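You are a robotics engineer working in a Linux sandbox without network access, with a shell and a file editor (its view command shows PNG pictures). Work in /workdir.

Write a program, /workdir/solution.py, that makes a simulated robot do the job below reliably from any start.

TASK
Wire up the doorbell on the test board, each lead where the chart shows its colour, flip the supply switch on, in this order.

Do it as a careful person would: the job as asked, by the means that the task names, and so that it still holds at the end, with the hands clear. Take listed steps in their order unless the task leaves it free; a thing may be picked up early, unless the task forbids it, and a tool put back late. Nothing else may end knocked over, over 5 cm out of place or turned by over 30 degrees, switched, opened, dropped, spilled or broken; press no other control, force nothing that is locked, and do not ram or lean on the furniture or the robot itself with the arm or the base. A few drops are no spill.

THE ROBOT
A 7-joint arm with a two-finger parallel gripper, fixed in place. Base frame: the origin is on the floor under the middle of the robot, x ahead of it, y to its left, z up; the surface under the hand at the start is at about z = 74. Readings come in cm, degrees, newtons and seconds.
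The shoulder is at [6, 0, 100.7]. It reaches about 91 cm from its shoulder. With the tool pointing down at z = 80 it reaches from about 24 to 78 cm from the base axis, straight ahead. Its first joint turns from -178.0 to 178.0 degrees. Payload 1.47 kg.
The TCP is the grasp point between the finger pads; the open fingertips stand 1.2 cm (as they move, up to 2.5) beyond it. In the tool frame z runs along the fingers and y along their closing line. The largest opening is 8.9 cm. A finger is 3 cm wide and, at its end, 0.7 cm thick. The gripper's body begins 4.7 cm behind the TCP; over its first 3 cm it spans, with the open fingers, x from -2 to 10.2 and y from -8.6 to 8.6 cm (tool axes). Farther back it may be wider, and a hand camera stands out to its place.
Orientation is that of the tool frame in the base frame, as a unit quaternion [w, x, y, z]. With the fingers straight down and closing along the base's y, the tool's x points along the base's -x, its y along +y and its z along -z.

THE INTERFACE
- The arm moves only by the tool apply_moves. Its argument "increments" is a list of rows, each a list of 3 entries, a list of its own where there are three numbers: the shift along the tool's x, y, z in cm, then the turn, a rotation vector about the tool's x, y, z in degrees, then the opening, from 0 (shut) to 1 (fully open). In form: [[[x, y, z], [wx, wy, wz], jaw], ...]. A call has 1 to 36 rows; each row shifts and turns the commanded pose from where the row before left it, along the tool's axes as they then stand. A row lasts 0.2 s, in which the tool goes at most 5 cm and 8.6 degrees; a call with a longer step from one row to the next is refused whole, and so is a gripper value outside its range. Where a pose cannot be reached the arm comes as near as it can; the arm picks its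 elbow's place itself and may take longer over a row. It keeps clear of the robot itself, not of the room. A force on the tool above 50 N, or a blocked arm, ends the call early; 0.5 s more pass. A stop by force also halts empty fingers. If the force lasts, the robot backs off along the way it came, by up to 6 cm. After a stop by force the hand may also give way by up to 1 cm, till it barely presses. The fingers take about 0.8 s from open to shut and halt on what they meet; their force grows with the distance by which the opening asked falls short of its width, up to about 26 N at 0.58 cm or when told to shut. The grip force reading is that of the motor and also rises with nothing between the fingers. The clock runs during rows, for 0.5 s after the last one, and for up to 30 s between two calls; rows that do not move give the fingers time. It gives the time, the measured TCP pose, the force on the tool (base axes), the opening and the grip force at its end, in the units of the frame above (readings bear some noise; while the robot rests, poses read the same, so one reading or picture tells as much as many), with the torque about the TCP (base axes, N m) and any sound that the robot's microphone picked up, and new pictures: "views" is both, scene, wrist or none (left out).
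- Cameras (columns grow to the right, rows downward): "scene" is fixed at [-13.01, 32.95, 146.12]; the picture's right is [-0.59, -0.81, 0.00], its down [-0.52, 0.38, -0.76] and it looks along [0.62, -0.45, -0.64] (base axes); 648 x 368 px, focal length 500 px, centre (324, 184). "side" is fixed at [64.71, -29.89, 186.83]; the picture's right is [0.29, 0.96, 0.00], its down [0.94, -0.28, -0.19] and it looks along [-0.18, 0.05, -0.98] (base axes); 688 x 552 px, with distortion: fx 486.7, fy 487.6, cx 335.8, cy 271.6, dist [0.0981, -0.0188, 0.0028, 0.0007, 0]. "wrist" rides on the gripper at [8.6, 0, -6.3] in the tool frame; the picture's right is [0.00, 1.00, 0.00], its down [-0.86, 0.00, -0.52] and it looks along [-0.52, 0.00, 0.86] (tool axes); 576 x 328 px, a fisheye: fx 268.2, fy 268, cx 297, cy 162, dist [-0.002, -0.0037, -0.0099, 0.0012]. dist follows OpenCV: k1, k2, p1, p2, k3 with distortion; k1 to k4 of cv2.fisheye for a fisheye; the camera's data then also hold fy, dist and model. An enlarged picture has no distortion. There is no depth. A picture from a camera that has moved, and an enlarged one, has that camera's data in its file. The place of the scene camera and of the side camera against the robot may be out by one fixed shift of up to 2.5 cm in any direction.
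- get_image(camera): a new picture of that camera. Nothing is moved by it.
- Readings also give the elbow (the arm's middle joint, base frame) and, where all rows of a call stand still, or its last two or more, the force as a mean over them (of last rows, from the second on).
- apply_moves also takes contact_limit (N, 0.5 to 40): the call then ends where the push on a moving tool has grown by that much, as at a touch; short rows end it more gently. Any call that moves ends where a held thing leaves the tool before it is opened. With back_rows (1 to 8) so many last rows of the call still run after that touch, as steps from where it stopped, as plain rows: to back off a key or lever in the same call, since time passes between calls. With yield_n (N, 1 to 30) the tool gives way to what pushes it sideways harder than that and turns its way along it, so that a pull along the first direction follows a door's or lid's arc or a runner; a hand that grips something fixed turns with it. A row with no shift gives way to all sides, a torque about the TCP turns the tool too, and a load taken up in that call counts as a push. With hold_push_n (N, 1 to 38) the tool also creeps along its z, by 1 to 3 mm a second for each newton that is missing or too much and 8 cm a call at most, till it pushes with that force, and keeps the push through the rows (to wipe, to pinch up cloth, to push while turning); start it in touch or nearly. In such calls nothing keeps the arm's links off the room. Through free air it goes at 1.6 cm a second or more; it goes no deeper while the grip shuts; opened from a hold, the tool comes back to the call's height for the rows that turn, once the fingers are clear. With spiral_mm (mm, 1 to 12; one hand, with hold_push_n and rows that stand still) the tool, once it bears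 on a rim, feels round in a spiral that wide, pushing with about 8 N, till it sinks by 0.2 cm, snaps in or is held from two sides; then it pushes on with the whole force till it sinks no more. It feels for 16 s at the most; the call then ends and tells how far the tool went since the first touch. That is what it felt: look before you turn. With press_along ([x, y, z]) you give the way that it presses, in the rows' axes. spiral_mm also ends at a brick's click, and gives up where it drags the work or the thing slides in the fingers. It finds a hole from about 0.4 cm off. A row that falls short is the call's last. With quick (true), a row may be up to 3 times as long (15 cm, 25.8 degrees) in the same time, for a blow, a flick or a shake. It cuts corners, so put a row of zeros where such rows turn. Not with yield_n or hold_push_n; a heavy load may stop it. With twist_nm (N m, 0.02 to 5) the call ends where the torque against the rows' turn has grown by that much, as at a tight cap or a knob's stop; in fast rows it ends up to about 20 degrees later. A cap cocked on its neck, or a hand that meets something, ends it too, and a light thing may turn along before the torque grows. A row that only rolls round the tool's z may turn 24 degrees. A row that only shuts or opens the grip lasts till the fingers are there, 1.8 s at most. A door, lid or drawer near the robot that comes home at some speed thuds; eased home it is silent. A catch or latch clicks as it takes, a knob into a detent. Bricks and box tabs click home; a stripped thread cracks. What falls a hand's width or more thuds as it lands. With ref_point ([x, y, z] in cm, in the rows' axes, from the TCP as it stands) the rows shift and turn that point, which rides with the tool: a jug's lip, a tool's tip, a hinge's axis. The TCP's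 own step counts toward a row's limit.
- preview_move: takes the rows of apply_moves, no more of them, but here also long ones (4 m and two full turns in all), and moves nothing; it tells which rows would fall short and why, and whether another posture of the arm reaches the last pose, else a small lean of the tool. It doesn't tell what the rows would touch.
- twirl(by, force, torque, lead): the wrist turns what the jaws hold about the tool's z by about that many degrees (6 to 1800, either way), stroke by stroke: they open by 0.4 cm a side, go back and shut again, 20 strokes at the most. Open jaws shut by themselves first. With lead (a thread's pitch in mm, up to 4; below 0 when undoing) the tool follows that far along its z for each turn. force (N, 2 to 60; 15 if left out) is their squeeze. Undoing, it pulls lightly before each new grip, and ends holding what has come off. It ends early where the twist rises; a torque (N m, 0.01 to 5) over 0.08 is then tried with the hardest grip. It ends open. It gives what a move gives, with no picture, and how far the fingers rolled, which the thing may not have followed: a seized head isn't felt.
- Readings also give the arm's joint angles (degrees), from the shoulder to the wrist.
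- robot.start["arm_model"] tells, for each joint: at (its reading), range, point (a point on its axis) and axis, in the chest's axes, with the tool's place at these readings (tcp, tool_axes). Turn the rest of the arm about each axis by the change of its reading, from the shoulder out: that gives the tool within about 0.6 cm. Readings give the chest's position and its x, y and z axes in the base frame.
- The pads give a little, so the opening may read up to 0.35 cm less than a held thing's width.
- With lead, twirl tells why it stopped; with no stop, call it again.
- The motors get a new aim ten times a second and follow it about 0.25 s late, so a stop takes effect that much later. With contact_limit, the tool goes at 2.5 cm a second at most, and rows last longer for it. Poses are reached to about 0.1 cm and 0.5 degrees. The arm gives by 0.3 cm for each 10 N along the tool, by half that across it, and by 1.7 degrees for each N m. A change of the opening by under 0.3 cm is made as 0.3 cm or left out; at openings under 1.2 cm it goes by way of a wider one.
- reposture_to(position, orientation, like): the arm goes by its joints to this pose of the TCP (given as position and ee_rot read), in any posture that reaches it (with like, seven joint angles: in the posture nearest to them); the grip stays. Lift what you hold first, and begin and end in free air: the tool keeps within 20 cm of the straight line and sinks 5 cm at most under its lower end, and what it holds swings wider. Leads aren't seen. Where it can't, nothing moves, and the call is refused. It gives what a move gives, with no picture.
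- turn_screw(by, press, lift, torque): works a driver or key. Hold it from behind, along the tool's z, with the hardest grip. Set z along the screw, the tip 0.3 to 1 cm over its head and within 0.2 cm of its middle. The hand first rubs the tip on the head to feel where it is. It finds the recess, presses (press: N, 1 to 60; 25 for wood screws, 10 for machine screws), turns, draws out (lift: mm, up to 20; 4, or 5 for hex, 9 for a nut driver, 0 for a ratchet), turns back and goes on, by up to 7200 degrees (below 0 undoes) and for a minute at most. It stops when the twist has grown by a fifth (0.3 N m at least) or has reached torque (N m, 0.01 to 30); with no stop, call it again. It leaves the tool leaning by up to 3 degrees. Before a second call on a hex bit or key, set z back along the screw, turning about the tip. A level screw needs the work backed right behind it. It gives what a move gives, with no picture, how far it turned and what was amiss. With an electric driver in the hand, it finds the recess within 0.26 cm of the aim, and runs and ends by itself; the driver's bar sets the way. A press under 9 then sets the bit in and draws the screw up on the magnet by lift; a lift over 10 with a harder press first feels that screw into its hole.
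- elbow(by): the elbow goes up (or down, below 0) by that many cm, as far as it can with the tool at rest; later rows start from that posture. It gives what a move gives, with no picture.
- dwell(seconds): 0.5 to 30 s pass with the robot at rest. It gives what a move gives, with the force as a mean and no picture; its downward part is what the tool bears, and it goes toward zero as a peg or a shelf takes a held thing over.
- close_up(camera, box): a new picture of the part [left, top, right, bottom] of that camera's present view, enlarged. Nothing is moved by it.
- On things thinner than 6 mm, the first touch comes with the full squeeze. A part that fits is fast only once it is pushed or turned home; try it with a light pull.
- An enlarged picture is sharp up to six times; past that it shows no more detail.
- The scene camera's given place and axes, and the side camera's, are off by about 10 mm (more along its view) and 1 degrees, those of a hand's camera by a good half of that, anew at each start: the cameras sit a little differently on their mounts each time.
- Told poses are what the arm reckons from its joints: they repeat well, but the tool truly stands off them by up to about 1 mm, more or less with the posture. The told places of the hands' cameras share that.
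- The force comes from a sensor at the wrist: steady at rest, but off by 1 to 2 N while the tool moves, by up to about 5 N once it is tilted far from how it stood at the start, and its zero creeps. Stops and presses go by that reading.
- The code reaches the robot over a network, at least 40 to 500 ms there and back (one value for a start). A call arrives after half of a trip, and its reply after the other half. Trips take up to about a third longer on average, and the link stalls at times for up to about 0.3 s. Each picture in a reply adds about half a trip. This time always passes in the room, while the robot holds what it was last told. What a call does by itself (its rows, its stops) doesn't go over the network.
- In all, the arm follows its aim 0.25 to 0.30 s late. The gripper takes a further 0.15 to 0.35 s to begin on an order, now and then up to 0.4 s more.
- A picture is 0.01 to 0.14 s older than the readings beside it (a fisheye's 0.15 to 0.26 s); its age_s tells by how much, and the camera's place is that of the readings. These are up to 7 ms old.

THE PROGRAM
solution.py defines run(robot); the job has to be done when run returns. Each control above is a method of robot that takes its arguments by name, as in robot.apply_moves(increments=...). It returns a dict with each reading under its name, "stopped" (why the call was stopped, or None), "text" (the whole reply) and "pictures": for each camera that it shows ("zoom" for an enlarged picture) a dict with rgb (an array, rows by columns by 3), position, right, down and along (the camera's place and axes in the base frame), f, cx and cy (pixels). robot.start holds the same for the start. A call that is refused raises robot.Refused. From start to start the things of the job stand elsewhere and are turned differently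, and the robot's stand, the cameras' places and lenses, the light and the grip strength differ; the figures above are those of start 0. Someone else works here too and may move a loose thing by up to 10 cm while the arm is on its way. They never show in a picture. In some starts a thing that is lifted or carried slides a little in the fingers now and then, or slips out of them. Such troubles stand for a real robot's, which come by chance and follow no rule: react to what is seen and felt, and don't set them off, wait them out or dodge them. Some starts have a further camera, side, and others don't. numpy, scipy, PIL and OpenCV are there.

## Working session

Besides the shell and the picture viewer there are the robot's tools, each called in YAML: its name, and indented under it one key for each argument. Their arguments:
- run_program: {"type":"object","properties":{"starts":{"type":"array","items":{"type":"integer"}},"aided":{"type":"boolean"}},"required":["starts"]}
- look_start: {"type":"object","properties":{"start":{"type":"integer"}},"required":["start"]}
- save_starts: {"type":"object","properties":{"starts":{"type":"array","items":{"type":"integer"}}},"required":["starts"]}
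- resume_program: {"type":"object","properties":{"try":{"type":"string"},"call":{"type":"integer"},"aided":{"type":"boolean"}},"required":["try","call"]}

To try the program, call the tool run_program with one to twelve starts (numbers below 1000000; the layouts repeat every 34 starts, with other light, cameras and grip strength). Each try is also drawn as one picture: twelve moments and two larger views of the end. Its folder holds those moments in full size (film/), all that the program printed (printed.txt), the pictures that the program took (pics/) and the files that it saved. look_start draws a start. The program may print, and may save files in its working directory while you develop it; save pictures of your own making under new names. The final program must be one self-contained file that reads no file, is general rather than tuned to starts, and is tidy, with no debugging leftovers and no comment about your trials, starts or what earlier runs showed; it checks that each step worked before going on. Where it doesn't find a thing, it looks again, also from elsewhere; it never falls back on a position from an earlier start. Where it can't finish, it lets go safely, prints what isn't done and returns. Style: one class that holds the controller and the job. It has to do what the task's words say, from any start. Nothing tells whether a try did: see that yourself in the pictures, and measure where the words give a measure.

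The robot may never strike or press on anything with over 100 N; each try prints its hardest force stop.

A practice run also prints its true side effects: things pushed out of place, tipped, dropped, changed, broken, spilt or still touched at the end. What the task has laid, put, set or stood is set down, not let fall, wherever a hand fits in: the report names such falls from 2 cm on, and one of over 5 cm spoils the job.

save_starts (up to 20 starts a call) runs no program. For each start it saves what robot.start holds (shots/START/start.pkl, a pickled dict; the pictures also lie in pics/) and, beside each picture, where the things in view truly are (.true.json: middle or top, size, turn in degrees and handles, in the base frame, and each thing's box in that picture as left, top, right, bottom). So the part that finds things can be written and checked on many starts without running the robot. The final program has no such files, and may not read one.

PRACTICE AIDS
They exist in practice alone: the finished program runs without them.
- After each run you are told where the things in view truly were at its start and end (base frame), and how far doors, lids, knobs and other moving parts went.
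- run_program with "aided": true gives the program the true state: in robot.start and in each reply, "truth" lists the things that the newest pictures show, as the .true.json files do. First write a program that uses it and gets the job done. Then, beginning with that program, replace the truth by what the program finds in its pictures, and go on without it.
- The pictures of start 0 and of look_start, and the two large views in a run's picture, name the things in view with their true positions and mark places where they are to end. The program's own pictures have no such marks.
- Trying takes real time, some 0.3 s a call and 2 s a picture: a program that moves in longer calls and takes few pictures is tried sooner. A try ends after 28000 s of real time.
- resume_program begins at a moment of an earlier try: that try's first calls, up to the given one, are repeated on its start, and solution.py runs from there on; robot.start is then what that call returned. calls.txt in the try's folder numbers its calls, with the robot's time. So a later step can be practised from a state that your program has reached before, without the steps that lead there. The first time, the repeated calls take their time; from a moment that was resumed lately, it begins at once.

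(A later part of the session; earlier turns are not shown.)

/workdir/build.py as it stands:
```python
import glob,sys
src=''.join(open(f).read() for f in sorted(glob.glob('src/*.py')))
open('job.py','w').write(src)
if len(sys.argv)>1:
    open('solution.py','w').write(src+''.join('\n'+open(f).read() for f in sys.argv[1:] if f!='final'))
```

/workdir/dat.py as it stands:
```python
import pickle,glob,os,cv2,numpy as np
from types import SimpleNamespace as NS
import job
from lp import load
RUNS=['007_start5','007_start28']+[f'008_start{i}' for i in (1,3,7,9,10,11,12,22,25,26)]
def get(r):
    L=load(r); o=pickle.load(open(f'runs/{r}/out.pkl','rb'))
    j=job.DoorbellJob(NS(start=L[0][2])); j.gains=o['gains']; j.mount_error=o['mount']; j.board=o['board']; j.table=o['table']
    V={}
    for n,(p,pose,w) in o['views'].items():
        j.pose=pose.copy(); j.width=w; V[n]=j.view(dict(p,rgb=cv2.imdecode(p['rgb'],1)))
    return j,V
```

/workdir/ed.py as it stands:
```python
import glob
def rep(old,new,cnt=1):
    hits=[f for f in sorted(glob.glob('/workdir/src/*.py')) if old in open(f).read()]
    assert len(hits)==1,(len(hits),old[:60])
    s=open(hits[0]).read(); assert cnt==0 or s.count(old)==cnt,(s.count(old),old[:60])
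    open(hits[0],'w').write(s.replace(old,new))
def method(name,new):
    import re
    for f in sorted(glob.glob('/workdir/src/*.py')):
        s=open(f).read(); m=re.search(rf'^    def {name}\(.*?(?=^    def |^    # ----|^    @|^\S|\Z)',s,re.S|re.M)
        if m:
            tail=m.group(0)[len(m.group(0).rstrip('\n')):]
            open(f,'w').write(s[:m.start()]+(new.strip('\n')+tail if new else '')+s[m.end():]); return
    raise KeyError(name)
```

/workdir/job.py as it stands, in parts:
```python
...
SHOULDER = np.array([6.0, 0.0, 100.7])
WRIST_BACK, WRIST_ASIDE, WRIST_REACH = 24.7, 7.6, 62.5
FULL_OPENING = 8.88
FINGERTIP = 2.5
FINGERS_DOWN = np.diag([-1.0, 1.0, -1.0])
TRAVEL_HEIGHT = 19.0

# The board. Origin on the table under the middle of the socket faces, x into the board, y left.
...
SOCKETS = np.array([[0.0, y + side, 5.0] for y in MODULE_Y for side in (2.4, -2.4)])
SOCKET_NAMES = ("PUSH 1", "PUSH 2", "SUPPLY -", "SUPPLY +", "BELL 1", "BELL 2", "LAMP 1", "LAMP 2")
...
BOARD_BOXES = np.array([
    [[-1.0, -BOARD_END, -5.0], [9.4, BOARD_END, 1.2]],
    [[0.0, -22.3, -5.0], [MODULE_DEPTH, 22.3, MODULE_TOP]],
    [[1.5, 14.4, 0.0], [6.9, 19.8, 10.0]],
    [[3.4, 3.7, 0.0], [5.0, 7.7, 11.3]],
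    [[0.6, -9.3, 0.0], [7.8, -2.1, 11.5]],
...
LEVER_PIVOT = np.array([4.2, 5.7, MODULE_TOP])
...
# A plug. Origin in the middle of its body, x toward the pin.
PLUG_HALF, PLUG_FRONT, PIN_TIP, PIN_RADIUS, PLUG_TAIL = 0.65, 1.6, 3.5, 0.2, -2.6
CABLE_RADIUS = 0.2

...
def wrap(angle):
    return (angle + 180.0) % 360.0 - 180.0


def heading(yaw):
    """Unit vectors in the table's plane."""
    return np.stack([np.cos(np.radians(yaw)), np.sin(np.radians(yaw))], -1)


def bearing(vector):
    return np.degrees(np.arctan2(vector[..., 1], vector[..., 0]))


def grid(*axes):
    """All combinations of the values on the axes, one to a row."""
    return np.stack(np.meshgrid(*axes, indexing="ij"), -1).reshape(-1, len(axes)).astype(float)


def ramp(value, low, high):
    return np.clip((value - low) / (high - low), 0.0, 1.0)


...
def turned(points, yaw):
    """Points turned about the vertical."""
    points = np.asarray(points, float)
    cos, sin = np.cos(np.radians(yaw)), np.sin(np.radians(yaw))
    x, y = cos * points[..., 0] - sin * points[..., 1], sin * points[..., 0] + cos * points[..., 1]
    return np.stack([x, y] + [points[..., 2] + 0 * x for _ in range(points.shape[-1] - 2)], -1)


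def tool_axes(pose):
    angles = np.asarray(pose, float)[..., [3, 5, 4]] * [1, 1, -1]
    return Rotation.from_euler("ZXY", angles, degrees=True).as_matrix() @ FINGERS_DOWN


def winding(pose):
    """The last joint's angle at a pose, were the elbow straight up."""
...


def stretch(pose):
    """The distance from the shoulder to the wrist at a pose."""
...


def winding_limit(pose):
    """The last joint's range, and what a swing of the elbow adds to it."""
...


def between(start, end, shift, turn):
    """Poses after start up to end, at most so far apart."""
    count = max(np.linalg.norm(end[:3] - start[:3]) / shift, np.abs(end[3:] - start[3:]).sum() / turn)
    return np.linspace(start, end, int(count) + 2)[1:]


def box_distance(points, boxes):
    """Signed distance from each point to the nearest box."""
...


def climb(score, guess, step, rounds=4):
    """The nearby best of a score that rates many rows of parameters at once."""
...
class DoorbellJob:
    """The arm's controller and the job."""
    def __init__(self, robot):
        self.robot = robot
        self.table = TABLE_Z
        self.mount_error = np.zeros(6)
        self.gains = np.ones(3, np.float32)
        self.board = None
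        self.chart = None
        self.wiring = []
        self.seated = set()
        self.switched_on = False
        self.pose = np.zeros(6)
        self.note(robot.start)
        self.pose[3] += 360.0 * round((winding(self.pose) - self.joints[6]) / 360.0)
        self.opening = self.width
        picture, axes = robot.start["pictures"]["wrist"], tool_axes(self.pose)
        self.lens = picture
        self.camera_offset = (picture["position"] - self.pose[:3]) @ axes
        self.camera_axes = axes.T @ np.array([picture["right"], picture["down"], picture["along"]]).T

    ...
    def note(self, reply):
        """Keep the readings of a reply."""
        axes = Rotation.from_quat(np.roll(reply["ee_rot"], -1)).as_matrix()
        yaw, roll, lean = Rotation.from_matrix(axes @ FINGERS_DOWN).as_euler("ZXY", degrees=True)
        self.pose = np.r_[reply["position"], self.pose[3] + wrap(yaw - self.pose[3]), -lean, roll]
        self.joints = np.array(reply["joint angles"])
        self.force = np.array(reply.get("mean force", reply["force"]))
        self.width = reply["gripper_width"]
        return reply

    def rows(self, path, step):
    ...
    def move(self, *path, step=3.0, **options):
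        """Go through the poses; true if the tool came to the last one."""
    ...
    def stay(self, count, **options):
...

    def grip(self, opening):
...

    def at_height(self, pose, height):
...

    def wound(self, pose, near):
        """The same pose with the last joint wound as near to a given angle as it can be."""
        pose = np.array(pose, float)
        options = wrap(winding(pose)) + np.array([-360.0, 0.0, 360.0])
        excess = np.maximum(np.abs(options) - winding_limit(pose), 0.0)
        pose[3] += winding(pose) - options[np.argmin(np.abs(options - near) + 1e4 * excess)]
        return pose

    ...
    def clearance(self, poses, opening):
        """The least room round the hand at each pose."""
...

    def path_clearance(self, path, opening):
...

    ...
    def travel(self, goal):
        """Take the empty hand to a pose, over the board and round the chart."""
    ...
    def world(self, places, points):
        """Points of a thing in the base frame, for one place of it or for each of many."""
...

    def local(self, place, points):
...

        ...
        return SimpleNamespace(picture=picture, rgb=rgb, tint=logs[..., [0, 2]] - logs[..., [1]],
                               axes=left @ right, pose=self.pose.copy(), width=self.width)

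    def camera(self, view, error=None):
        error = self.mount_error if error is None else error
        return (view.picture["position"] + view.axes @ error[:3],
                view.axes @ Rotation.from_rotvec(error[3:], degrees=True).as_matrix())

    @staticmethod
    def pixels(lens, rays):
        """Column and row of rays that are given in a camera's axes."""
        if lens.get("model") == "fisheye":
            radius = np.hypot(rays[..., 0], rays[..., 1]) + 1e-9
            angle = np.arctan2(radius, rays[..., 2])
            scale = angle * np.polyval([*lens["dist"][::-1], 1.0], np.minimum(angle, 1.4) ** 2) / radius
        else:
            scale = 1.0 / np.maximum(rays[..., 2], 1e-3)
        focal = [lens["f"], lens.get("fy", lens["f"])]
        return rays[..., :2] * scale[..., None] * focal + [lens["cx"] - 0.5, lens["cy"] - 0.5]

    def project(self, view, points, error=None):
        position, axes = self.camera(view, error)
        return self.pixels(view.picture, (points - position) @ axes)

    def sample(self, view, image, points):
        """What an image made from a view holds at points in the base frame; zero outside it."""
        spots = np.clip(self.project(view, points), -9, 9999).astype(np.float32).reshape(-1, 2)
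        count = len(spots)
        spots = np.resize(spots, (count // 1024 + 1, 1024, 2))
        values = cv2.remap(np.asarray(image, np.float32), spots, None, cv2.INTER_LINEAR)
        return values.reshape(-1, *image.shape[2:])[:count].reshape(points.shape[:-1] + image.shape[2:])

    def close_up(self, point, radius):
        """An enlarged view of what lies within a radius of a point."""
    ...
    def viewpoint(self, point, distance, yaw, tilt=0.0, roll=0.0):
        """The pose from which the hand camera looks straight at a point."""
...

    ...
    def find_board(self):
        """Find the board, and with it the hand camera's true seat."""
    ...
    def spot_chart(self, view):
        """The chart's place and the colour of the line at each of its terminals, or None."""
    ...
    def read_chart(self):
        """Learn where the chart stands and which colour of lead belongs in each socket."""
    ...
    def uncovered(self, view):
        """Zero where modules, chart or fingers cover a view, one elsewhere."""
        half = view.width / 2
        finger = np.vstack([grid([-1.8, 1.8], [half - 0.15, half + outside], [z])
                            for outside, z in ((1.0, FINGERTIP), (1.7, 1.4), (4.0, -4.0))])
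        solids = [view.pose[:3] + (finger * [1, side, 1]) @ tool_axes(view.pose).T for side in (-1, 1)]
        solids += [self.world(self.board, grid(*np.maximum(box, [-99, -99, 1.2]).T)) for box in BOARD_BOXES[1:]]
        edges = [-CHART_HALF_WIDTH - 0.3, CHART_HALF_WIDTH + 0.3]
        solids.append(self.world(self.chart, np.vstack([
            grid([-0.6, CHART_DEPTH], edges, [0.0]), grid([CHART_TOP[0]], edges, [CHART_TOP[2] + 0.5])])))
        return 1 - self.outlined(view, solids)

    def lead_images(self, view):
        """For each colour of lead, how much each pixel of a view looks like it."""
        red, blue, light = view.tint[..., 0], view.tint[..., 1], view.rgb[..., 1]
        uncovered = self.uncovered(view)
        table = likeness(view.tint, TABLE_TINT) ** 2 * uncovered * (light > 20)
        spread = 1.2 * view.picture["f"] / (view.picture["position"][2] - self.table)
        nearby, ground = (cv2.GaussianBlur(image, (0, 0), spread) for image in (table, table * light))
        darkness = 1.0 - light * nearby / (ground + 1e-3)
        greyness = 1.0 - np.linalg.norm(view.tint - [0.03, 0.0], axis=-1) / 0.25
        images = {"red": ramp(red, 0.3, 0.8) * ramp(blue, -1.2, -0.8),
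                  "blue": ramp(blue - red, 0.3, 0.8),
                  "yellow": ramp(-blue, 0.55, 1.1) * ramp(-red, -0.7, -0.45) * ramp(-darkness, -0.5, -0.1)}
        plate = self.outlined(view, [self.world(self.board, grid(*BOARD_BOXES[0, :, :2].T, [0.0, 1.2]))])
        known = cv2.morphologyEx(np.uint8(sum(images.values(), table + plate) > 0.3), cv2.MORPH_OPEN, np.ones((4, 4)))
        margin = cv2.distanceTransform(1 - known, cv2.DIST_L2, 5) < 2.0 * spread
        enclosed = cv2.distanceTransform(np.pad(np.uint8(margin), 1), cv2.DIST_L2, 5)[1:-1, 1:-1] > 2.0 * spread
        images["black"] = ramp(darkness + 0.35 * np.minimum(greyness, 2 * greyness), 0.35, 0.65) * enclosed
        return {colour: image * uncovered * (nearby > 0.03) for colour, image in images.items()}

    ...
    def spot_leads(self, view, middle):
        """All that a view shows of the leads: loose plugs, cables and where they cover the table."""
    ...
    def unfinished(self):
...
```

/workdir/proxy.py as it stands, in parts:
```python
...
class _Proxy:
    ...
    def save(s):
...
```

View /workdir/v/a.png

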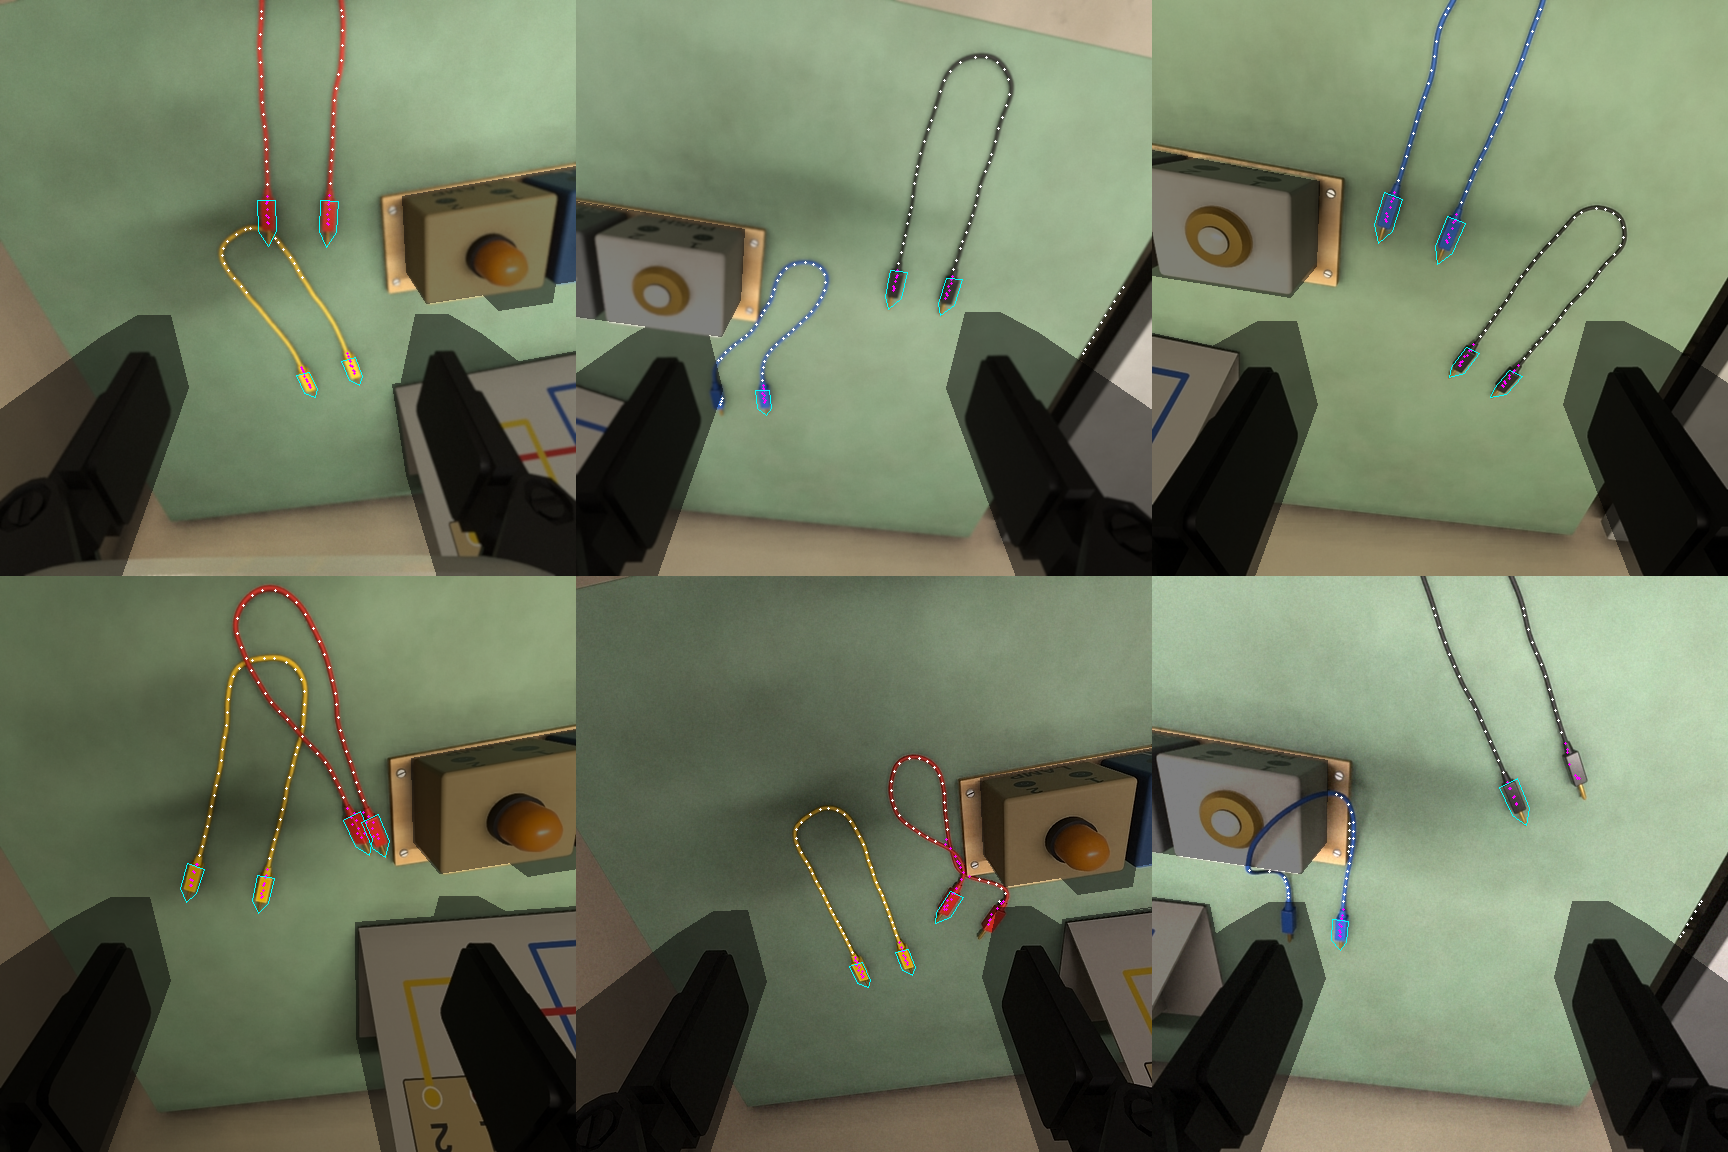

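```bash
cd /workdir; python3 - <<'E'
from ed import *
rep('''def between(''','''def fingertip(opening):
    """How far the fingertips stand beyond the TCP."""
    return FINGERTIP - FINGER_LINK + np.sqrt(FINGER_LINK ** 2 - (opening / 2 - 0.9) ** 2)


def between(''')
rep("FINGERTIP = 2.5\n","FINGERTIP, FINGER_LINK, FINGER_HALF, FINGER_THICK = 2.5, 5.5, 1.5, 0.7\n")
rep("TRAVEL_HEIGHT = 19.0\n","DRAG_HEIGHT, CARRY_HEIGHT, HOVER_HEIGHT, TRAVEL_HEIGHT = 4.5, 9.0, 12.0, 19.0\n")
rep("PLUG_HALF, PLUG_FRONT, PIN_TIP, PIN_RADIUS, PLUG_TAIL = 0.65, 1.6, 3.5, 0.2, -2.6\n","PLUG_HALF, PLUG_FRONT, PIN_LENGTH, PLUG_GRIP = 0.65, 1.6, 1.8, -0.55\n")
rep('''[half - 0.15, half + outside], [z])
                            for outside, z in ((1.0, FINGERTIP), (1.7, 1.4), (4.0, -4.0))])''','''[half - 0.15, half + outside], [fingertip(view.width) - back])
                            for outside, back in ((1.0, 0.0), (1.7, 1.1), (4.0, 6.5))])''')
rep('''"yellow": ramp(-blue, 0.55, 1.1) * ramp(-red, -0.7, -0.45) * ramp(-darkness, -0.5, -0.1)}''',
'''"yellow": ramp(-blue - 0.35 * ramp(darkness, -0.1, 0.1), 0.3, 0.7) * ramp(-red, -0.7, -0.45)
                  * ramp(-red - blue, 0.2, 0.4)}''')
rep('''        images["black"] = ramp(darkness + 0.35 * np.minimum(greyness, 2 * greyness), 0.35, 0.65) * enclosed
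''','''        fringe = cv2.dilate(np.maximum(images["red"], ramp(red, 0.12, 0.2)), np.ones((3, 3)))
        images["black"] = ramp(np.maximum(darkness, 0.0) + 0.7 * greyness, 0.45, 0.7) * enclosed * (1.0 - fringe)
''')
rep('''        self.switched_on = False
''','''        self.switched_on = False
        self.last_seen = None
        self.misses = np.zeros((0, 2))
        self.heard = ""
''')
rep('''        self.width = reply["gripper_width"]
''','''        self.width = reply["gripper_width"]
        self.heard += " ".join(line for line in reply.get("text", "").splitlines() if "heard" in line)
''')
E
cat > src/40_plan.py <<'E'

    def lookouts(self):
        """Where to look for leads, each with the tool's yaw and tilt, the likeliest first."""
        near = [(4, 35, 10, -8), (4, -35, -10, -8), (-12, 0, 0, -15)]
        far = [(17, 18, 0, -28), (17, -18, 0, -28), (16, 40, -25, 5), (16, -40, 25, 5), (17, 0, 0, -30),
               (-14, 40, 35, -10), (-14, -40, -35, -10), (4, 56, 45, 0), (4, -56, -45, 0)]
        stops = [] if self.last_seen is None else [(self.last_seen, bearing(self.last_seen - SHOULDER[:2]) / 2, -10)]
        for group in (near, far):
            group = [(self.world(self.board, [x, y, 0])[:2], self.board[2] + yaw, tilt) for x, y, yaw, tilt in group]
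            stops += sorted(group, key=lambda stop: np.linalg.norm(stop[0] - self.pose[:2]))
        return stops

    def look_at(self, spot, yaw, tilt):
        self.opening = FULL_OPENING
        spot = np.r_[spot, self.table]
        poses = [self.viewpoint(spot, distance, yaw, tilt) for distance in (36.0, 42.0, 48.0)]
        self.travel(poses[np.minimum(self.clearance(poses, FULL_OPENING), 3.0).argmax()])
        return self.spot_leads(self.close_up(spot, 40.0), spot)

    # ---- Choosing what to take ----

    def obstacles(self, sight):
        """Discs (x, y, radius) that cover the leads in sight, and the colour of each."""
        discs, colours = [], []
        for colour, knots in sight.cables.items():
            for plug in sight.plugs:
                if plug.colour == colour:
                    knots = knots[(np.abs(self.local(plug.place, knots[:, :2])) > [3.4, 1.4]).any(1)]
                    discs += [[*self.world(plug.place, [x, 0, 0])[:2], PLUG_HALF] for x in (-2, -1, 0, 1, 2.5)]
            discs += [[x, y, CABLE_RADIUS] for x, y in knots[:, :2]]
            colours += [colour] * (len(discs) - len(colours))
        return np.array(discs).reshape(-1, 3), np.array(colours, str)

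    def pinch_at(self, spot, opening, obstacles, own, turns, tilts=(0,), rolls=(0,)):
        """The best way to set the open fingers on the table astride a spot (x, y, direction), or None."""
        angles = grid(turns, tilts, rolls)
        poses = np.c_[np.zeros((len(angles), 3)), angles + [spot[2], 0, 0]]
        axes, outside = tool_axes(poses), opening / 2 + FINGER_THICK
        corners = grid([-FINGER_HALF, FINGER_HALF], [-outside, outside], [fingertip(opening)])
        nip = np.outer(np.sign(angles[:, 1]), [0.9, 0, 0]) + [0, 0, FINGERTIP - 0.3]
        poses[:, :2] = spot[:2] - np.einsum("nij,nj->ni", axes, nip)[:, :2]
        poses[:, 2] = self.table - (axes[:, 2] @ corners.T).min(1)
        others = obstacles[~(own & (np.abs(self.local(spot, obstacles[:, :2])[:, 1]) < 0.6))]
        offsets = np.abs(turned(others[:, :2] - poses[:, None, :2], -poses[:, 3:4]))
        clutter = (offsets - others[:, 2:] < [FINGER_HALF + 0.15, outside + 0.15]).all(-1).sum(1)
        costs = (0.2 * np.abs(wrap(2 * angles[:, 0]) / 2) + 0.3 * np.abs(angles[:, 1]) + 0.5 * np.abs(angles[:, 2])
                 + 0.01 * np.abs(angles[:, 0]) + 50.0 * np.sqrt(clutter)
                 + 25.0 * (np.linalg.norm(self.misses - spot[:2], axis=1) < 2.0).sum())
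        room = self.clearance(poses, opening)
        costs += 6.0 * np.maximum(1.5 - room, 0.0)
        costs[(stretch(poses) > WRIST_REACH) | (room < 0.6)] = np.inf
        if np.isinf(costs.min()):
            return None
        return SimpleNamespace(cost=costs.min(), spot=spot, pose=poses[costs.argmin()], opening=opening, goal=None)

    def footing(self, points):
        """How far points of the table are from the board, the plugs in it and the chart."""
        levels = [np.concatenate([points, np.full(points.shape[:-1] + (1,), self.table + z)], -1) for z in (1.0, 5.0)]
        return np.minimum(*map(self.room, levels))

    def haul_goal(self, pinch, plug_at, rope, obstacles, tether):
        """Where to take a pinched lead so that a plug, a rope's length behind, comes to lie free; and the cost."""
        goals = self.world(self.board, grid(np.arange(-18, 13, 2.0), np.arange(-46, 47, 2.0), [0]))[:, :2]
        away = np.linalg.norm(plug_at - goals, axis=1)
        ends = goals + (plug_at - goals) * np.minimum(1.0, rope / (away + 1e-6))[:, None]
        radius = np.linalg.norm(ends - SHOULDER[:2], axis=1)
        trail = self.footing(np.linspace(plug_at, ends, 8))
        costs = (0.4 * np.linalg.norm(goals - pinch.spot[:2], axis=1)
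                 + 4.0 * np.maximum(np.abs(radius - 47.0) - 16.0, 0.0)
                 + 4.0 * np.maximum(8.0 - trail[-1], 0.0)
                 + 4.0 * np.maximum(rope + 5.0 - away, 0.0)
                 + 2.0 * np.maximum(-12.0 - self.local(self.board, ends)[:, 0], 0.0)
                 + 6.0 * np.maximum(np.minimum(trail[0], 2.0) - trail.min(0), 0.0) * (rope > 0)
                 + 4.0 * np.maximum(4.5 - cdist(ends, obstacles[:, :2]).min(1, initial=99.0), 0.0))
        if tether is not None:
            slack = max(np.linalg.norm(pinch.spot[:2] - tether), 36.0 - rope)
            costs += 10.0 * np.maximum(np.linalg.norm(goals - tether, axis=1) - slack, 0.0)
        for k in np.argsort(costs)[:60]:
            goal = np.r_[goals[k], pinch.pose[2:]]
            if stretch(goal) < WRIST_REACH and self.clearance(goal, pinch.opening) > 1.5:
                return goal, costs[k]
        return None, np.inf

    def ways_to_take(self, sight, colour, plug):
        """Plans for a loose plug: to pick it up for its socket, or to haul it to a better place.

        With no plug in sight, they haul in the far end of the cable that comes from the seated one.
        """
        obstacles, colours = self.obstacles(sight)
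        own, knots = colours == colour, sight.cables[colour]
        tethers = [self.world(self.board, SOCKETS[k] - [6, 0, 0])[:2] for k in self.seated if self.wiring[k] == colour]
        tether = tethers[0] if tethers else None

        def along_cable(start):
            hops = cdist(*[np.vstack([start, knots[:, :2]])] * 2)
            allowed = hops < 3.2
            allowed[0] = hops[0] <= hops[0, 1:].min(initial=8.0) + 0.5
            return dijkstra((hops + 1e-3) * allowed, indices=0)[1:]

        plans, hauls = [], []
        if plug is not None:
            plug_at = plug.place[:2]
            spot = np.r_[self.world(plug.place, [PLUG_GRIP, 0, 0])[:2], plug.place[2]]
            plans = [self.pinch_at(spot, opening, obstacles, own, turns)
                     for opening, turns in ((3.0, (0, -12, 12)), (2.1, (0,)))]
            hauls = [(0.0, self.pinch_at(spot, opening, obstacles, own, np.add.outer([0, 180], turns).ravel(),
                                         (0, -10, 10, -20, 20, -30, 30), (0, -8, 8, -16, 16)))
                     for opening, turns in ((2.6, [0]), (4.2, [-35, -20, 20, 35]))]
            ropes = 3.0 + along_cable(self.world(plug.place, [-3.0, 0, 0])[:2])
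        else:
            ropes = along_cable(knots[0, :2] if tether is None else tether) if len(knots) else np.zeros(0)
            if np.isfinite(ropes).sum() < 6:
                return []
            plug_at = knots[np.where(np.isfinite(ropes), ropes, 0.0).argmax(), :2]
            ropes = 8.0 + along_cable(plug_at)
        hauls += [(rope, self.pinch_at(knot[:3], 2.6, obstacles, own, (0, -25, 25, 180, 155, -155), (0, -10, 10)))
                  for knot, rope in zip(knots, ropes) if 4.5 < rope < 30.0 and knot[3] < 0.85]
        hauls = sorted(((rope, pinch) for rope, pinch in hauls if pinch), key=lambda haul: haul[0] / 2 + haul[1].cost)
        for rope, pinch in hauls[:8]:
            moving = np.vstack([plug_at, knots[ropes < rope + 12.0, :2]])
            staying = ~own | (cdist(obstacles[:, :2], moving).min(1) > 2.6)
            pinch.goal, cost = self.haul_goal(pinch, plug_at, rope, obstacles[staying], tether)
            pinch.cost += 20.0 + rope / 2 + cost
            pinch.rope = rope
            plans.append(pinch)
        plans = [plan for plan in plans if plan and np.isfinite(plan.cost)]
        for plan in plans:
            plan.colour, plan.rope = colour, getattr(plan, "rope", 0.0)
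            plan.cost += 0.2 * np.linalg.norm(self.local(self.board, plug_at))
        return plans

    def next_plan(self):
        """Look round for the best next thing to take; a lead that is begun comes first."""
        begun = [colour for colour in self.unfinished() if any(self.wiring[k] == colour for k in self.seated)]
        fallbacks = []
        for lookout in self.lookouts():
            sight = self.look_at(*lookout)
            plans = [plan for plug in sight.plugs for plan in self.ways_to_take(sight, plug.colour, plug)]
            wanted = [plan for plan in plans if plan.colour in begun or not begun]
            if wanted:
                return min(wanted, key=lambda plan: plan.cost)
            fallbacks += plans
            for colour in self.unfinished():
                fallbacks += self.ways_to_take(sight, colour, None)
        if not fallbacks:
            raise RuntimeError("no loose plug is in sight and in reach")
        return min(fallbacks, key=lambda plan: plan.cost)
E
cat > src/50_do.py <<'E'

    # ---- Handling the leads ----

    def touch_down(self, pose):
        """Lower the tool till it bears on something, then ease off; how far over the pose that was."""
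        self.move(self.raised(pose, 1.8), step=2.0)
        self.move(self.raised(pose, 0.3), step=0.3, contact_limit=5.0)
        if self.pose[2] < pose[2] + 0.45:
            self.move(self.raised(pose, -0.35), step=0.06, contact_limit=4.0)
        height = self.pose[2] - pose[2]
        self.move(self.raised(self.pose, 0.06))
        return height

    def let_go(self, opening=2.8):
        self.grip(opening)
        self.move(self.at_height(self.pose, max(HOVER_HEIGHT + 2.0, self.pose[2] - self.table)), step=2.0)

    def take(self, plan):
        """Look again from close by, then pinch the plug or cable; true if it is between the fingers."""
        self.opening = plan.opening
        if not self.travel(self.at_height(plan.pose, HOVER_HEIGHT)):
            return False
        sight = self.spot_leads(self.close_up(np.r_[plan.spot[:2], self.table], 10.0), plan.spot)
        if plan.rope:
            spots = sight.cables[plan.colour][:, :3]
        else:
            spots = np.array([np.r_[self.world(plug.place, [PLUG_GRIP, 0, 0])[:2], plug.place[2]]
                              for plug in sight.plugs if plug.colour == plan.colour]).reshape(-1, 3)
        shifts = spots - plan.spot
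        distances = np.linalg.norm(shifts[:, :2], axis=1)
        if distances.min(initial=99.0) > 1.5:
            return False
        shift = shifts[distances.argmin()]
        turn = 0.0 if plan.rope else wrap(shift[2])
        pose = plan.pose + [*shift[:2], 0.0, turn, 0.0, 0.0]
        if abs(turn) > 20.0 or self.clearance(pose, plan.opening) < 0.2:
            return False
        if self.touch_down(pose) < (0.25 if plan.rope else 0.6):
            self.grip(0.0)
            low, high = (0.1, 0.9) if plan.rope else (1.0, 1.45 if plan.goal is None else 2.0)
            if low < self.width < high:
                return True
        self.let_go(plan.opening)
        return False

    def carry(self, goal, lowest):
        """Take what is held round the end of the board to over a goal, as low as may be; true if still held."""
        start = self.pose
        side = np.sign(self.local(self.board, start[:2])[1])
        back, front = self.world(self.board, [[14.0, side * 31.0, 0], [-9.0, side * 30.0, 0]])[:, :2]
        paths = []
        for corners in ([], [front], [back], [back, front]):
            way = np.array([start[:2], *corners, goal[:2]])
            lengths = np.r_[0.0, np.linalg.norm(np.diff(way, axis=0), axis=1).cumsum()]
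            track = self.local(self.board, np.linspace(way[:-1], way[1:], 20).reshape(-1, 2))
            berth = box_distance(track, BOARD_BOXES[:1, :, :2])
            detour = lengths[-1] + 20.0 * (min(berth[0], berth[-1], 4.5) - min(berth.min(), 4.5))
            for height in (lowest, lowest + 4.0, lowest + 8.0, TRAVEL_HEIGHT):
                path = [np.r_[point, self.table + height, start[3:] + share * (goal[3:] - start[3:])]
                        for point, share in zip(way, lengths / (lengths[-1] + 1e-6))]
                squeeze = max(0.8 - self.path_clearance(path, self.width), 0.0)
                paths.append((detour + height + 100.0 * squeeze, path))
        path, width = min(paths, key=lambda option: option[0])[1], self.width
        return self.move(*map(self.drawn_in, path), contact_limit=9.0) and self.width > width / 2

    def lay_down(self, pose):
        """Lower what is held onto the table and let go of it."""
        self.move(self.raised(pose, 0.25), step=0.5, contact_limit=5.0)
        self.let_go()

    def haul(self, plan):
        """Move a lead so that its plug lies where it can be picked up."""
        plan.pose, goal = self.paired(plan.pose, plan.goal)
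        if not self.take(plan):
            return False
        arrived = self.carry(goal, DRAG_HEIGHT)
        self.last_seen = (self.pose[:2] + plan.spot[:2]) / 2
        self.put_down()
        return arrived

    def put_down(self):
        """Lay what is held on the table at the nearest place with room for the hand."""
        if self.width > 0.1:
            corners = grid([-FINGER_HALF, FINGER_HALF], [-2.1, 2.1], [FINGERTIP]) @ tool_axes(self.pose).T
            shifts = grid(np.arange(-12, 13), np.arange(-12, 13), [0], [0], [0], [0])
            poses = self.at_height(self.pose, 0.2 - corners[:, 2].min()) + shifts
            tight = (self.clearance(poses, 2.8) < 0.5) | (self.footing(poses[:, :2]) < 5.0)
            tight |= stretch(poses) > WRIST_REACH + 0.5
            pose = poses[(np.linalg.norm(shifts, axis=1) + 99.0 * tight).argmin()]
            self.move(np.r_[pose[:2], self.pose[2:]], pose, step=0.5, contact_limit=6.0)
        self.let_go()

    # ---- Plugging in ----

    def spot_pin(self, view, level):
        """Where the held plug's pin seems to end, in the tool's frame, were it at a level; and its seen length."""
        ahead, aside = np.arange(1.2, 7.0, 0.02), np.arange(-0.7, 0.71, 0.02)
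        points = view.pose[:3] + grid(-ahead, aside, [level]) @ tool_axes(view.pose).T
        strip = -self.sample(view, view.tint[..., 1], points).reshape(len(ahead), len(aside))
        strip = cv2.blur(strip, (7, 3))
        ridge = strip[:, 18:-18] - np.maximum(strip[:, :-36], strip[:, 36:])
        row, column = np.unravel_index(cv2.blur(ridge, (13, 25)).argmax(), ridge.shape)
        profile = cv2.blur(ridge, (5, 3))[:, column]
        strength = np.median(profile[max(row - 12, 0):row + 13])
        dim = np.flatnonzero(profile < strength / 2)
        if strength < 0.12 or not (dim > row).any() or not (dim < row).any():
            return None
        root, tip = dim[dim < row].max(), dim[dim > row].min()
        across = strip[root:tip].mean(0)[column:column + 37]
        across = ramp(across, *(across.max() - strength * np.array([0.8, 0.5])))
        return np.array([-ahead[tip], across @ aside[column:column + 37] / across.sum(), level]), ahead[tip] - ahead[root]

    def held_view(self):
        return self.close_up(self.pose[:3] + tool_axes(self.pose) @ [-2.2, 0.0, 1.9], 2.6)

    def spot_mouth(self, view, guess):
        """The middle of the bright ring round a socket's hole, or the guess if it does not show."""
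        across = turned([[0, 1, 0], [0, 0, 1]], self.board[2])
        circle = heading(np.arange(-45, 226, 10)) @ across
        light = np.log(view.rgb[..., 2] + 10.0)

        def score(shifts):
            inner, ring, outer = (self.sample(view, light, (guess + shifts @ across)[:, None] + radius * circle)
                                  for radius in (0.19, 0.29, 0.39))
            return np.clip(ring - np.maximum(inner, outer), 0.0, 0.3).mean(1)

        shifts = grid(*[np.arange(-0.24, 0.25, 0.03)] * 2)
        shift, quality = climb(score, shifts[score(shifts).argmax()], [0.015, 0.015], 2)
        return guess + shift @ across if quality > 0.08 else guess

    def push_in(self, k, seen):
        """Put the held plug into a socket; true once it has snapped home."""
        inward = np.r_[heading(self.board[2]), 0.0]
        mouth, tip = self.world(self.board, SOCKETS[k]), seen + [PIN_BULGE, 0.0, 0.0]
        square = np.r_[0.0, 0.0, 0.0, self.pose[3] + wrap(self.board[2] - self.pose[3]), 0.0, 0.0]

        def at_depth(depth):
            return np.r_[mouth + depth * inward - tool_axes(square) @ tip, square[3:]]

        def depth_now():
            return (self.pose[:3] + tool_axes(self.pose) @ tip - mouth) @ inward

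        if not self.move(self.raised(at_depth(-1.5), 0.55), step=1.0, contact_limit=6.0):
            return False
        view = self.held_view()
        pin = self.spot_pin(view, tip[2])
        if pin is None or abs(pin[0][0] - seen[0]) > 0.4:
            return False
        tip = np.array([tip[0], pin[0][1], tip[2] + 0.65 * (pin[0][0] - seen[0])])
        mouth = self.spot_mouth(view, mouth)
        self.move(at_depth(-0.9), step=0.5)
        self.move(at_depth(-0.4), step=0.3)
        if not self.move(at_depth(0.8), step=0.08, contact_limit=5.0) and depth_now() < 0.4:
            self.stay(3, hold_push_n=10.0, spiral_mm=4.0, press_along=(inward @ tool_axes(self.pose)).tolist())
        self.heard = ""
        if depth_now() > 0.4:
            for limit in (16.0, 24.0, 32.0):
                left = PIN_LENGTH - depth_now()
                self.move(self.pose + np.r_[(left + 0.6) * inward, 0, 0, 0], step=0.06, contact_limit=limit)
                if "snap" in self.heard:
                    return True
        self.move(self.pose - np.r_[(depth_now() + 1.5) * inward, 0, 0, 0], step=0.3)
        return False

    def plug_in(self, plan):
        """Pick up a plug and seat it in the nearer free socket of its colour."""
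        free = [k for k, colour in enumerate(self.wiring) if colour == plan.colour and k not in self.seated]
        k = min(free, key=lambda k: np.linalg.norm(self.world(self.board, SOCKETS[k])[:2] - plan.spot[:2]))
        before = np.r_[self.world(self.board, SOCKETS[k] - [7.0, 0, 0]), self.board[2], 0.0, 0.0]
        plan.pose, before = self.paired(plan.pose, before)
        if not self.take(plan):
            return False
        pin = self.spot_pin(self.held_view(), fingertip(plan.opening) + 0.06 - PLUG_HALF)
        if pin is not None and self.carry(before, CARRY_HEIGHT) and self.push_in(k, pin[0]):
            self.seated.add(k)
            self.let_go(2.6)
            return True
        self.last_seen = self.pose[:2].copy()
        self.put_down()
        return False

    def check_plugs(self):
        """Look down on the sockets and strike from the list any plug that no view shows in its own."""
        missing = set(self.seated)
        body = grid([-3.9, -3.4, -2.9, -2.4], [-0.2, 0.2], [0.3])
        for aside in (0.0, 14.0, -14.0):
            if missing:
                sight = self.look_at(self.world(self.board, [-3.0, aside, 0])[:2], self.board[2], -24.0)
                missing = {k for k in missing if self.sample(
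                    sight.view, sight.images[self.wiring[k]], self.world(self.board, SOCKETS[k] + body)).mean() < 0.4}
        self.seated -= missing

    def wire_up(self):
        for _ in range(45):
            plan = self.next_plan()
            self.last_seen = plan.spot[:2]
            if not (self.plug_in(plan) if plan.goal is None else self.haul(plan)):
                self.misses = np.vstack([self.misses, plan.spot[:2]])
            if not self.unfinished():
                self.check_plugs()
            if not self.unfinished():
                return
        raise RuntimeError("the plugs do not go in")

    # ---- The switch ----

    def lever_is_on(self):
        """Whether the lever's red cap is seen on the ON side."""
        top = self.world(self.board, LEVER_PIVOT + [0, 0, 2.0])
        self.opening = FULL_OPENING
        self.travel(self.viewpoint(top, 22.0, self.board[2]))
        view = self.close_up(top, 5.0)
        red = ramp(view.tint[..., 0], 0.25, 0.6)
        on, off = (self.sample(view, red, self.world(
            self.board, LEVER_PIVOT + np.outer([1.9, 2.3, 2.7], [0, *heading(90 + lean)]))).mean() for lean in (26, -26))
        return on > off + 0.3

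    def switch_on(self):
        """Push the lever over with the side of a fingertip, which rises with it."""
        for beyond in (0.0, 0.25, 0.5):
            if self.lever_is_on():
                break
            stroke = [(2.5, 2.0), (1.75, 2.0), (1.2, 2.3), (0.5, 2.5), (-0.55 - beyond, 2.5 - beyond)]
            poses = np.array([np.r_[self.world(self.board, LEVER_PIVOT + [0, y + 0.65, z + fingertip(0.0)]),
                                    self.pose[3] + wrap(self.board[2] - self.pose[3]), 0.0, 0.0] for y, z in stroke])
            self.grip(0.0)
            if self.travel(self.raised(poses[0], 5.0)) and self.move(poses[0], step=0.5, contact_limit=5.0):
                self.move(*poses[1:], step=0.15, contact_limit=14.0)
            self.move(self.raised(self.pose, 7.0), step=1.0)
        self.switched_on = self.lever_is_on()
        if not self.switched_on:
            raise RuntimeError("the lever does not stay over")

    # ---- The job ----

    def withdraw(self):
        """Let go of anything that is held and take the hand clear."""
        if self.opening == 0.0 and self.width > 0.1:
            self.put_down()
        azimuth = bearing(self.pose[:2] - SHOULDER[:2])
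        self.travel(np.r_[SHOULDER[:2] + 36.0 * heading(azimuth), self.table + 30.0, self.pose[3], 0.0, 0.0])

    def run(self):
        try:
            self.find_board()
            self.read_chart()
            self.wire_up()
            self.switch_on()
            print("The doorbell is wired as charted and the supply is on.")
        except (RuntimeError, self.robot.Refused) as trouble:
            empty = [name for k, name in enumerate(SOCKET_NAMES) if k not in self.seated]
            print(f"Stopped: {trouble}. Not plugged: {', '.join(empty) or 'none'}. The supply is not switched on.")
        self.withdraw()


def run(robot):
    DoorbellJob(robot).run()
E
python3 - <<'E'
from ed import *
method('lay_down','')
rep('''    def wound(self''','''    @staticmethod
    def raised(pose, by):
        return pose + [0.0, 0.0, by, 0.0, 0.0, 0.0]

    def paired(self, first, second):
        """Two poses wound so that the last joint gets from one to the other with the least turning."""
        def cost(pair):
            excess = [abs(winding(pose)) - winding_limit(pose) for pose in pair]
            return (abs(pair[0][3] - pair[1][3]) + 100.0 * np.maximum(excess, 0.0).sum()
                    + 3.0 * sum(max(abs(winding(pose)) - 175.0, 0.0) for pose in pair)
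                    + 0.05 * abs(pair[0][3] - self.pose[3]))

        turns = np.outer([-360.0, 0.0, 360.0], [0, 0, 0, 1, 0, 0])
        return min(itertools.product(self.wound(first, 0.0) + turns, self.wound(second, 0.0) + turns), key=cost)

    def wound(self''')
E
cat > debug.py <<'E'
def run(robot):
    r=_Proxy(robot); j=DoorbellJob(r); T=open('trace.txt','w'); depth=[0]; states=[]; ev=[]
    def fmt(x):
        if isinstance(x,SimpleNamespace):
            if hasattr(x,'cost'): return f"<{x.colour} cost {x.cost:.0f} rope {x.rope:.0f} at {fmt(np.r_[j.local(j.board,x.pose[:2]),x.pose[3:]].round())} open {x.opening} goal {None if x.goal is None else fmt(j.local(j.board,x.goal[:2]).round())}>"
            if hasattr(x,'plugs'): return '<'+' '.join(f"{p.colour}{fmt(np.r_[j.local(j.board,p.place[:2]),wrap(p.place[2])].round())}{p.quality:.2f}" for p in x.plugs)+'>'
            return 'v'
        if isinstance(x,np.ndarray): return '['+','.join(f'{v:g}' for v in np.round(x.ravel().astype(float),2))+']'
        if isinstance(x,(tuple,list)): return '('+','.join(map(fmt,x))+')'
        if isinstance(x,(float,np.floating)): return f'{x:.2f}'
        return str(x)
    def wrapm(n):
        f=getattr(j,n)
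        def g(*a,**k):
            c0=len(r.log)
            states.append((c0,n,{k:(set(v) if k=='seated' else v.copy() if isinstance(v,np.ndarray) else v) for k,v in vars(j).items() if k not in('robot','lens') and not callable(v)}))
            depth[0]+=1
            try: o=f(*a,**k)
            finally: depth[0]-=1
            T.write(f"{'  '*depth[0]}#{c0}-{len(r.log)-1} {n}{fmt(a) if n not in ('take','plug_in','haul','spot_leads','spot_mouth','carry','touch_down') else ''} -> {fmt(o-a[1] if n=='spot_mouth' else o)} w{j.width:.2f}\n"); T.flush()
            if n in('plug_in','haul'): ev.append(f"{a[0].colour[:3]}{'P' if n=='plug_in' else 'H%d'%a[0].rope}{'' if o else '!'}")
            if n in('take','carry','push_in') and not o: ev.append(f'({n}@{len(r.log)-1})')
            return o
        setattr(j,n,g)
    for n in 'find_board read_chart next_plan spot_leads take touch_down carry haul put_down spot_pin spot_mouth push_in plug_in check_plugs lever_is_on switch_on unwind'.split()+_EXTRA:
        if hasattr(j,n): wrapm(n)
    try: j.run()
    finally:
        r.save(); _pk.dump(states,open('states.pkl','wb'))
        print(' '.join(ev),'| spirals',sum('spiral_mm' in k for n,k,o in r.log),'real',round(sum(o.get('real',0) for n,k,o in r.log)))
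_EXTRA=[]
E
python3 build.py proxy.py debug.py; python3 t_leads.py 7 10 12 13 21 22 | sed 's/ uaaduldl//; s/([^)]*)//g'
cat > t_plan.py <<'E'
from dat import *
from job import *
import time
for r in RUNS:
    j,V=get(r); j.chart,j.wiring=j.spot_chart(V['chart']); t=time.time(); out=[]
    for s in (1,-1):
        S=j.spot_leads(V[f'side{s}'],j.world(j.board,[5,s*35,0]))
        for p in S.plugs:
            P=j.ways_to_take(S,p.colour,p); L=lambda x:','.join(f'{v:.0f}' for v in x)
            if not P: out.append(f'{p.colour[:3]}({L(j.local(j.board,p.place[:2]))})NONE'); continue
            x=min(P,key=lambda x:x.cost)
            if x.goal is None: out.append(f'{x.cost:.0f}')
            else: out.append(f"{p.colour[:3]}({L(j.local(j.board,p.place[:2]))}) c{x.cost:.0f} s{x.rope:.0f} {L(j.local(j.board,x.pose[:2]))}/{L(wrap(x.pose[3:]))}>{L(j.local(j.board,x.goal[:2]))}")
    print(r[9:],f'{time.time()-t:.1f}s',' | '.join(out))
E
python3 t_plan.py
```

```text
5 [71.7  4.5 11.9] 0.1 0.4 bla0.83 bla0.85 blu0.98 blu0.97 red0.86 yel0.99 yel0.99
28 [ 71.9 -10.4  11.9] 0.1 0.4 bla0.89 bla0.83 blu0.91 blu0.86 red0.97 red0.94 yel0.99 yel1.00
1 [ 64.9 -11.    8. ] 0.1 0.4 bla0.86 bla0.93 blu0.98 blu0.99 red0.99 red0.97 yel1.00 yel0.99
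3 [82.6 -9.2  3.1] 0.1 0.4 bla0.90 bla0.82 blu0.83 blu0.88 red0.97 red0.91 yel0.92 yel0.91
7 [78.6 -4.3  1.9] 0.1 0.4 bla0.95 bla0.94 blu0.99 blu0.99 red0.86 red0.90 yel0.99 yel0.98
9 [ 86.5  -0.6 -15.8] 0.1 0.4 bla0.82 bla0.81 blu0.76 blu0.77 red0.96 red0.97 yel0.93 yel0.92
10 [78.  -8.7 -5. ] 0.1 0.4 bla0.81 bla0.81 blu0.98 blu0.98 red0.93 red0.90 yel1.00 yel1.00
11 [ 73.4 -22.8   6.4] 0.1 0.4 bla0.90 bla0.82 blu0.87 blu0.93 red0.94 red0.92 yel0.94 yel0.92
12 [79.9 -6.7  3.3] 0.1 0.4 bla0.88 bla0.87 blu0.95 blu0.95 red0.96 red0.97 yel0.97 yel0.96
22 [70.1  8.6 19.5] 0.1 0.4 bla0.82 bla0.82 blu0.97 blu0.98 red0.87 red0.87 yel0.99 yel0.99
25 [78.7  2.6 -1.8] 0.1 0.4 bla0.90 bla0.89 blu0.99 blu0.95 red0.91 red0.91 yel0.95 yel0.95
26 [ 78.1 -13.9   1.8] 0.1 0.4 bla0.96 bla0.87 blu0.90 blu0.83 red0.96 red0.98 yel0.96 yel0.95
5 1.5s 10 | 8 | 7 | blu(0,27) c33 s5 -5,25/-164,0,0>-16,24 | 9 | 9 | 8
28 1.8s 9 | 9 | blu(10,27) c39 s13 -1,33/160,0,0>-14,42 | blu(14,32) c32 s5 9,35/150,0,0>4,36 | 7 | 11 | 8 | 9
1 1.8s 10 | 9 | blu(0,28) c31 s5 -5,29/173,0,0>-12,32 | 7 | red(11,-26) c45 s0 11,-26/159,0,0>-10,-24 | 7 | yel(7,-45) c38 s5 2,-43/153,0,0>-14,-42 | yel(11,-40) c39 s0 11,-39/-33,10,0>-8,-42
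3 1.8s 8 | bla(9,45) c36 s5 3,45/-175,0,0>-6,42 | blu(19,33) c41 s9 11,35/163,0,0>-4,34 | blu(18,27) c38 s5 13,28/166,0,0>-0,34 | 7 | 7 | yel(21,-30) c52 s12 10,-33/-162,-10,0>-14,-34 | yel(22,-36) c68 s20 4,-42/173,-10,0>-18,-30
7 1.9s bla(20,27) c45 s7 13,28/171,-10,0>-10,44 | bla(21,34) c52 s10 11,35/-162,-10,0>-14,44 | blu(4,28) c34 s7 -3,29/172,0,0>-14,32 | 7 | red(15,-25) c47 s0 15,-25/153,-20,0>-8,-34 | red(12,-30) c42 s0 12,-30/-27,20,0>-8,-34 | yel(10,-43) c79 s23 -11,-49/127,-10,0>-18,-18 | yel(7,-37) c47 s12 -3,-42/-161,-10,0>-18,-28
9 1.7s bla(3,45) c42 s11 -7,45/-173,0,0>-14,26 | bla(3,39) c35 s5 -2,39/-178,0,0>-10,30 | blu(24,20) c80 s23 3,28/-85,0,0>-18,44 | blu(23,26) c64 s16 9,31/-175,-10,0>-18,36 | 9 | 7 | 9 | yel(-1,-48) c37 s0 -1,-48/23,10,0>-10,-40
10 1.9s bla(19,45) c66 s23 -1,52/45,10,0>-18,20 | bla(17,39) c45 s15 3,45/155,0,0>-18,42 | 12 | 7 | red(7,-26) c41 s10 -3,-28/-171,0,0>-18,-26 | red(6,-28) c40 s10 -3,-28/-171,0,0>-18,-26 | yel(11,-38) c36 s6 6,-36/154,0,0>-6,-34 | yel(9,-46) c38 s6 3,-43/153,0,0>-8,-36
11 1.6s 8 | 9 | 7 | 6 | red(10,-29) c41 s0 10,-29/-5,10,0>-10,-22 | red(10,-36) c39 s8 1,-35/0,0,0>-14,-30 | yel(1,-44) c46 s0 1,-44/27,0,-16>-12,-24 | yel(4,-49)NONE
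12 1.8s bla(-2,50) c39 s5 -7,50/177,0,0>-8,34 | 9 | blu(18,29) c43 s6 13,25/-170,-10,0>-10,36 | blu(14,33) c39 s8 7,30/175,0,0>-12,32 | red(7,-32) c37 s0 7,-32/12,10,0>-10,-24 | red(7,-28) c36 s7 -0,-30/-170,0,0>-14,-32 | yel(16,-41) c53 s12 5,-38/161,-10,0>-18,-14 | yel(15,-47) c57 s14 2,-43/164,-10,0>-18,-8
22 1.8s 9 | 8 | 7 | 10 | 11 | red(16,-25) c32 s0 15,-25/152,0,0>12,-34 | 9 | 10
25 1.8s 9 | 10 | 6 | 7 | red(14,-26) c39 s0 14,-26/146,-10,0>-6,-34 | red(18,-21) c45 s0 17,-21/148,-20,0>-6,-34 | yel(22,-33) c48 s14 9,-35/-172,-10,0>-18,-36 | yel(23,-39) c69 s20 4,-42/170,-10,0>-18,-32
26 1.6s 8 | 9 | blu(20,24) c38 s6 14,24/173,0,0>-4,36 | blu(19,18) c38 s5 14,17/-157,0,0>-2,38 | red(7,-27) c40 s12 -5,-26/166,0,0>-12,-46 | 7 | 8 | yel(6,-46) c41 s0 6,-46/29,10,-8>-2,-38
```

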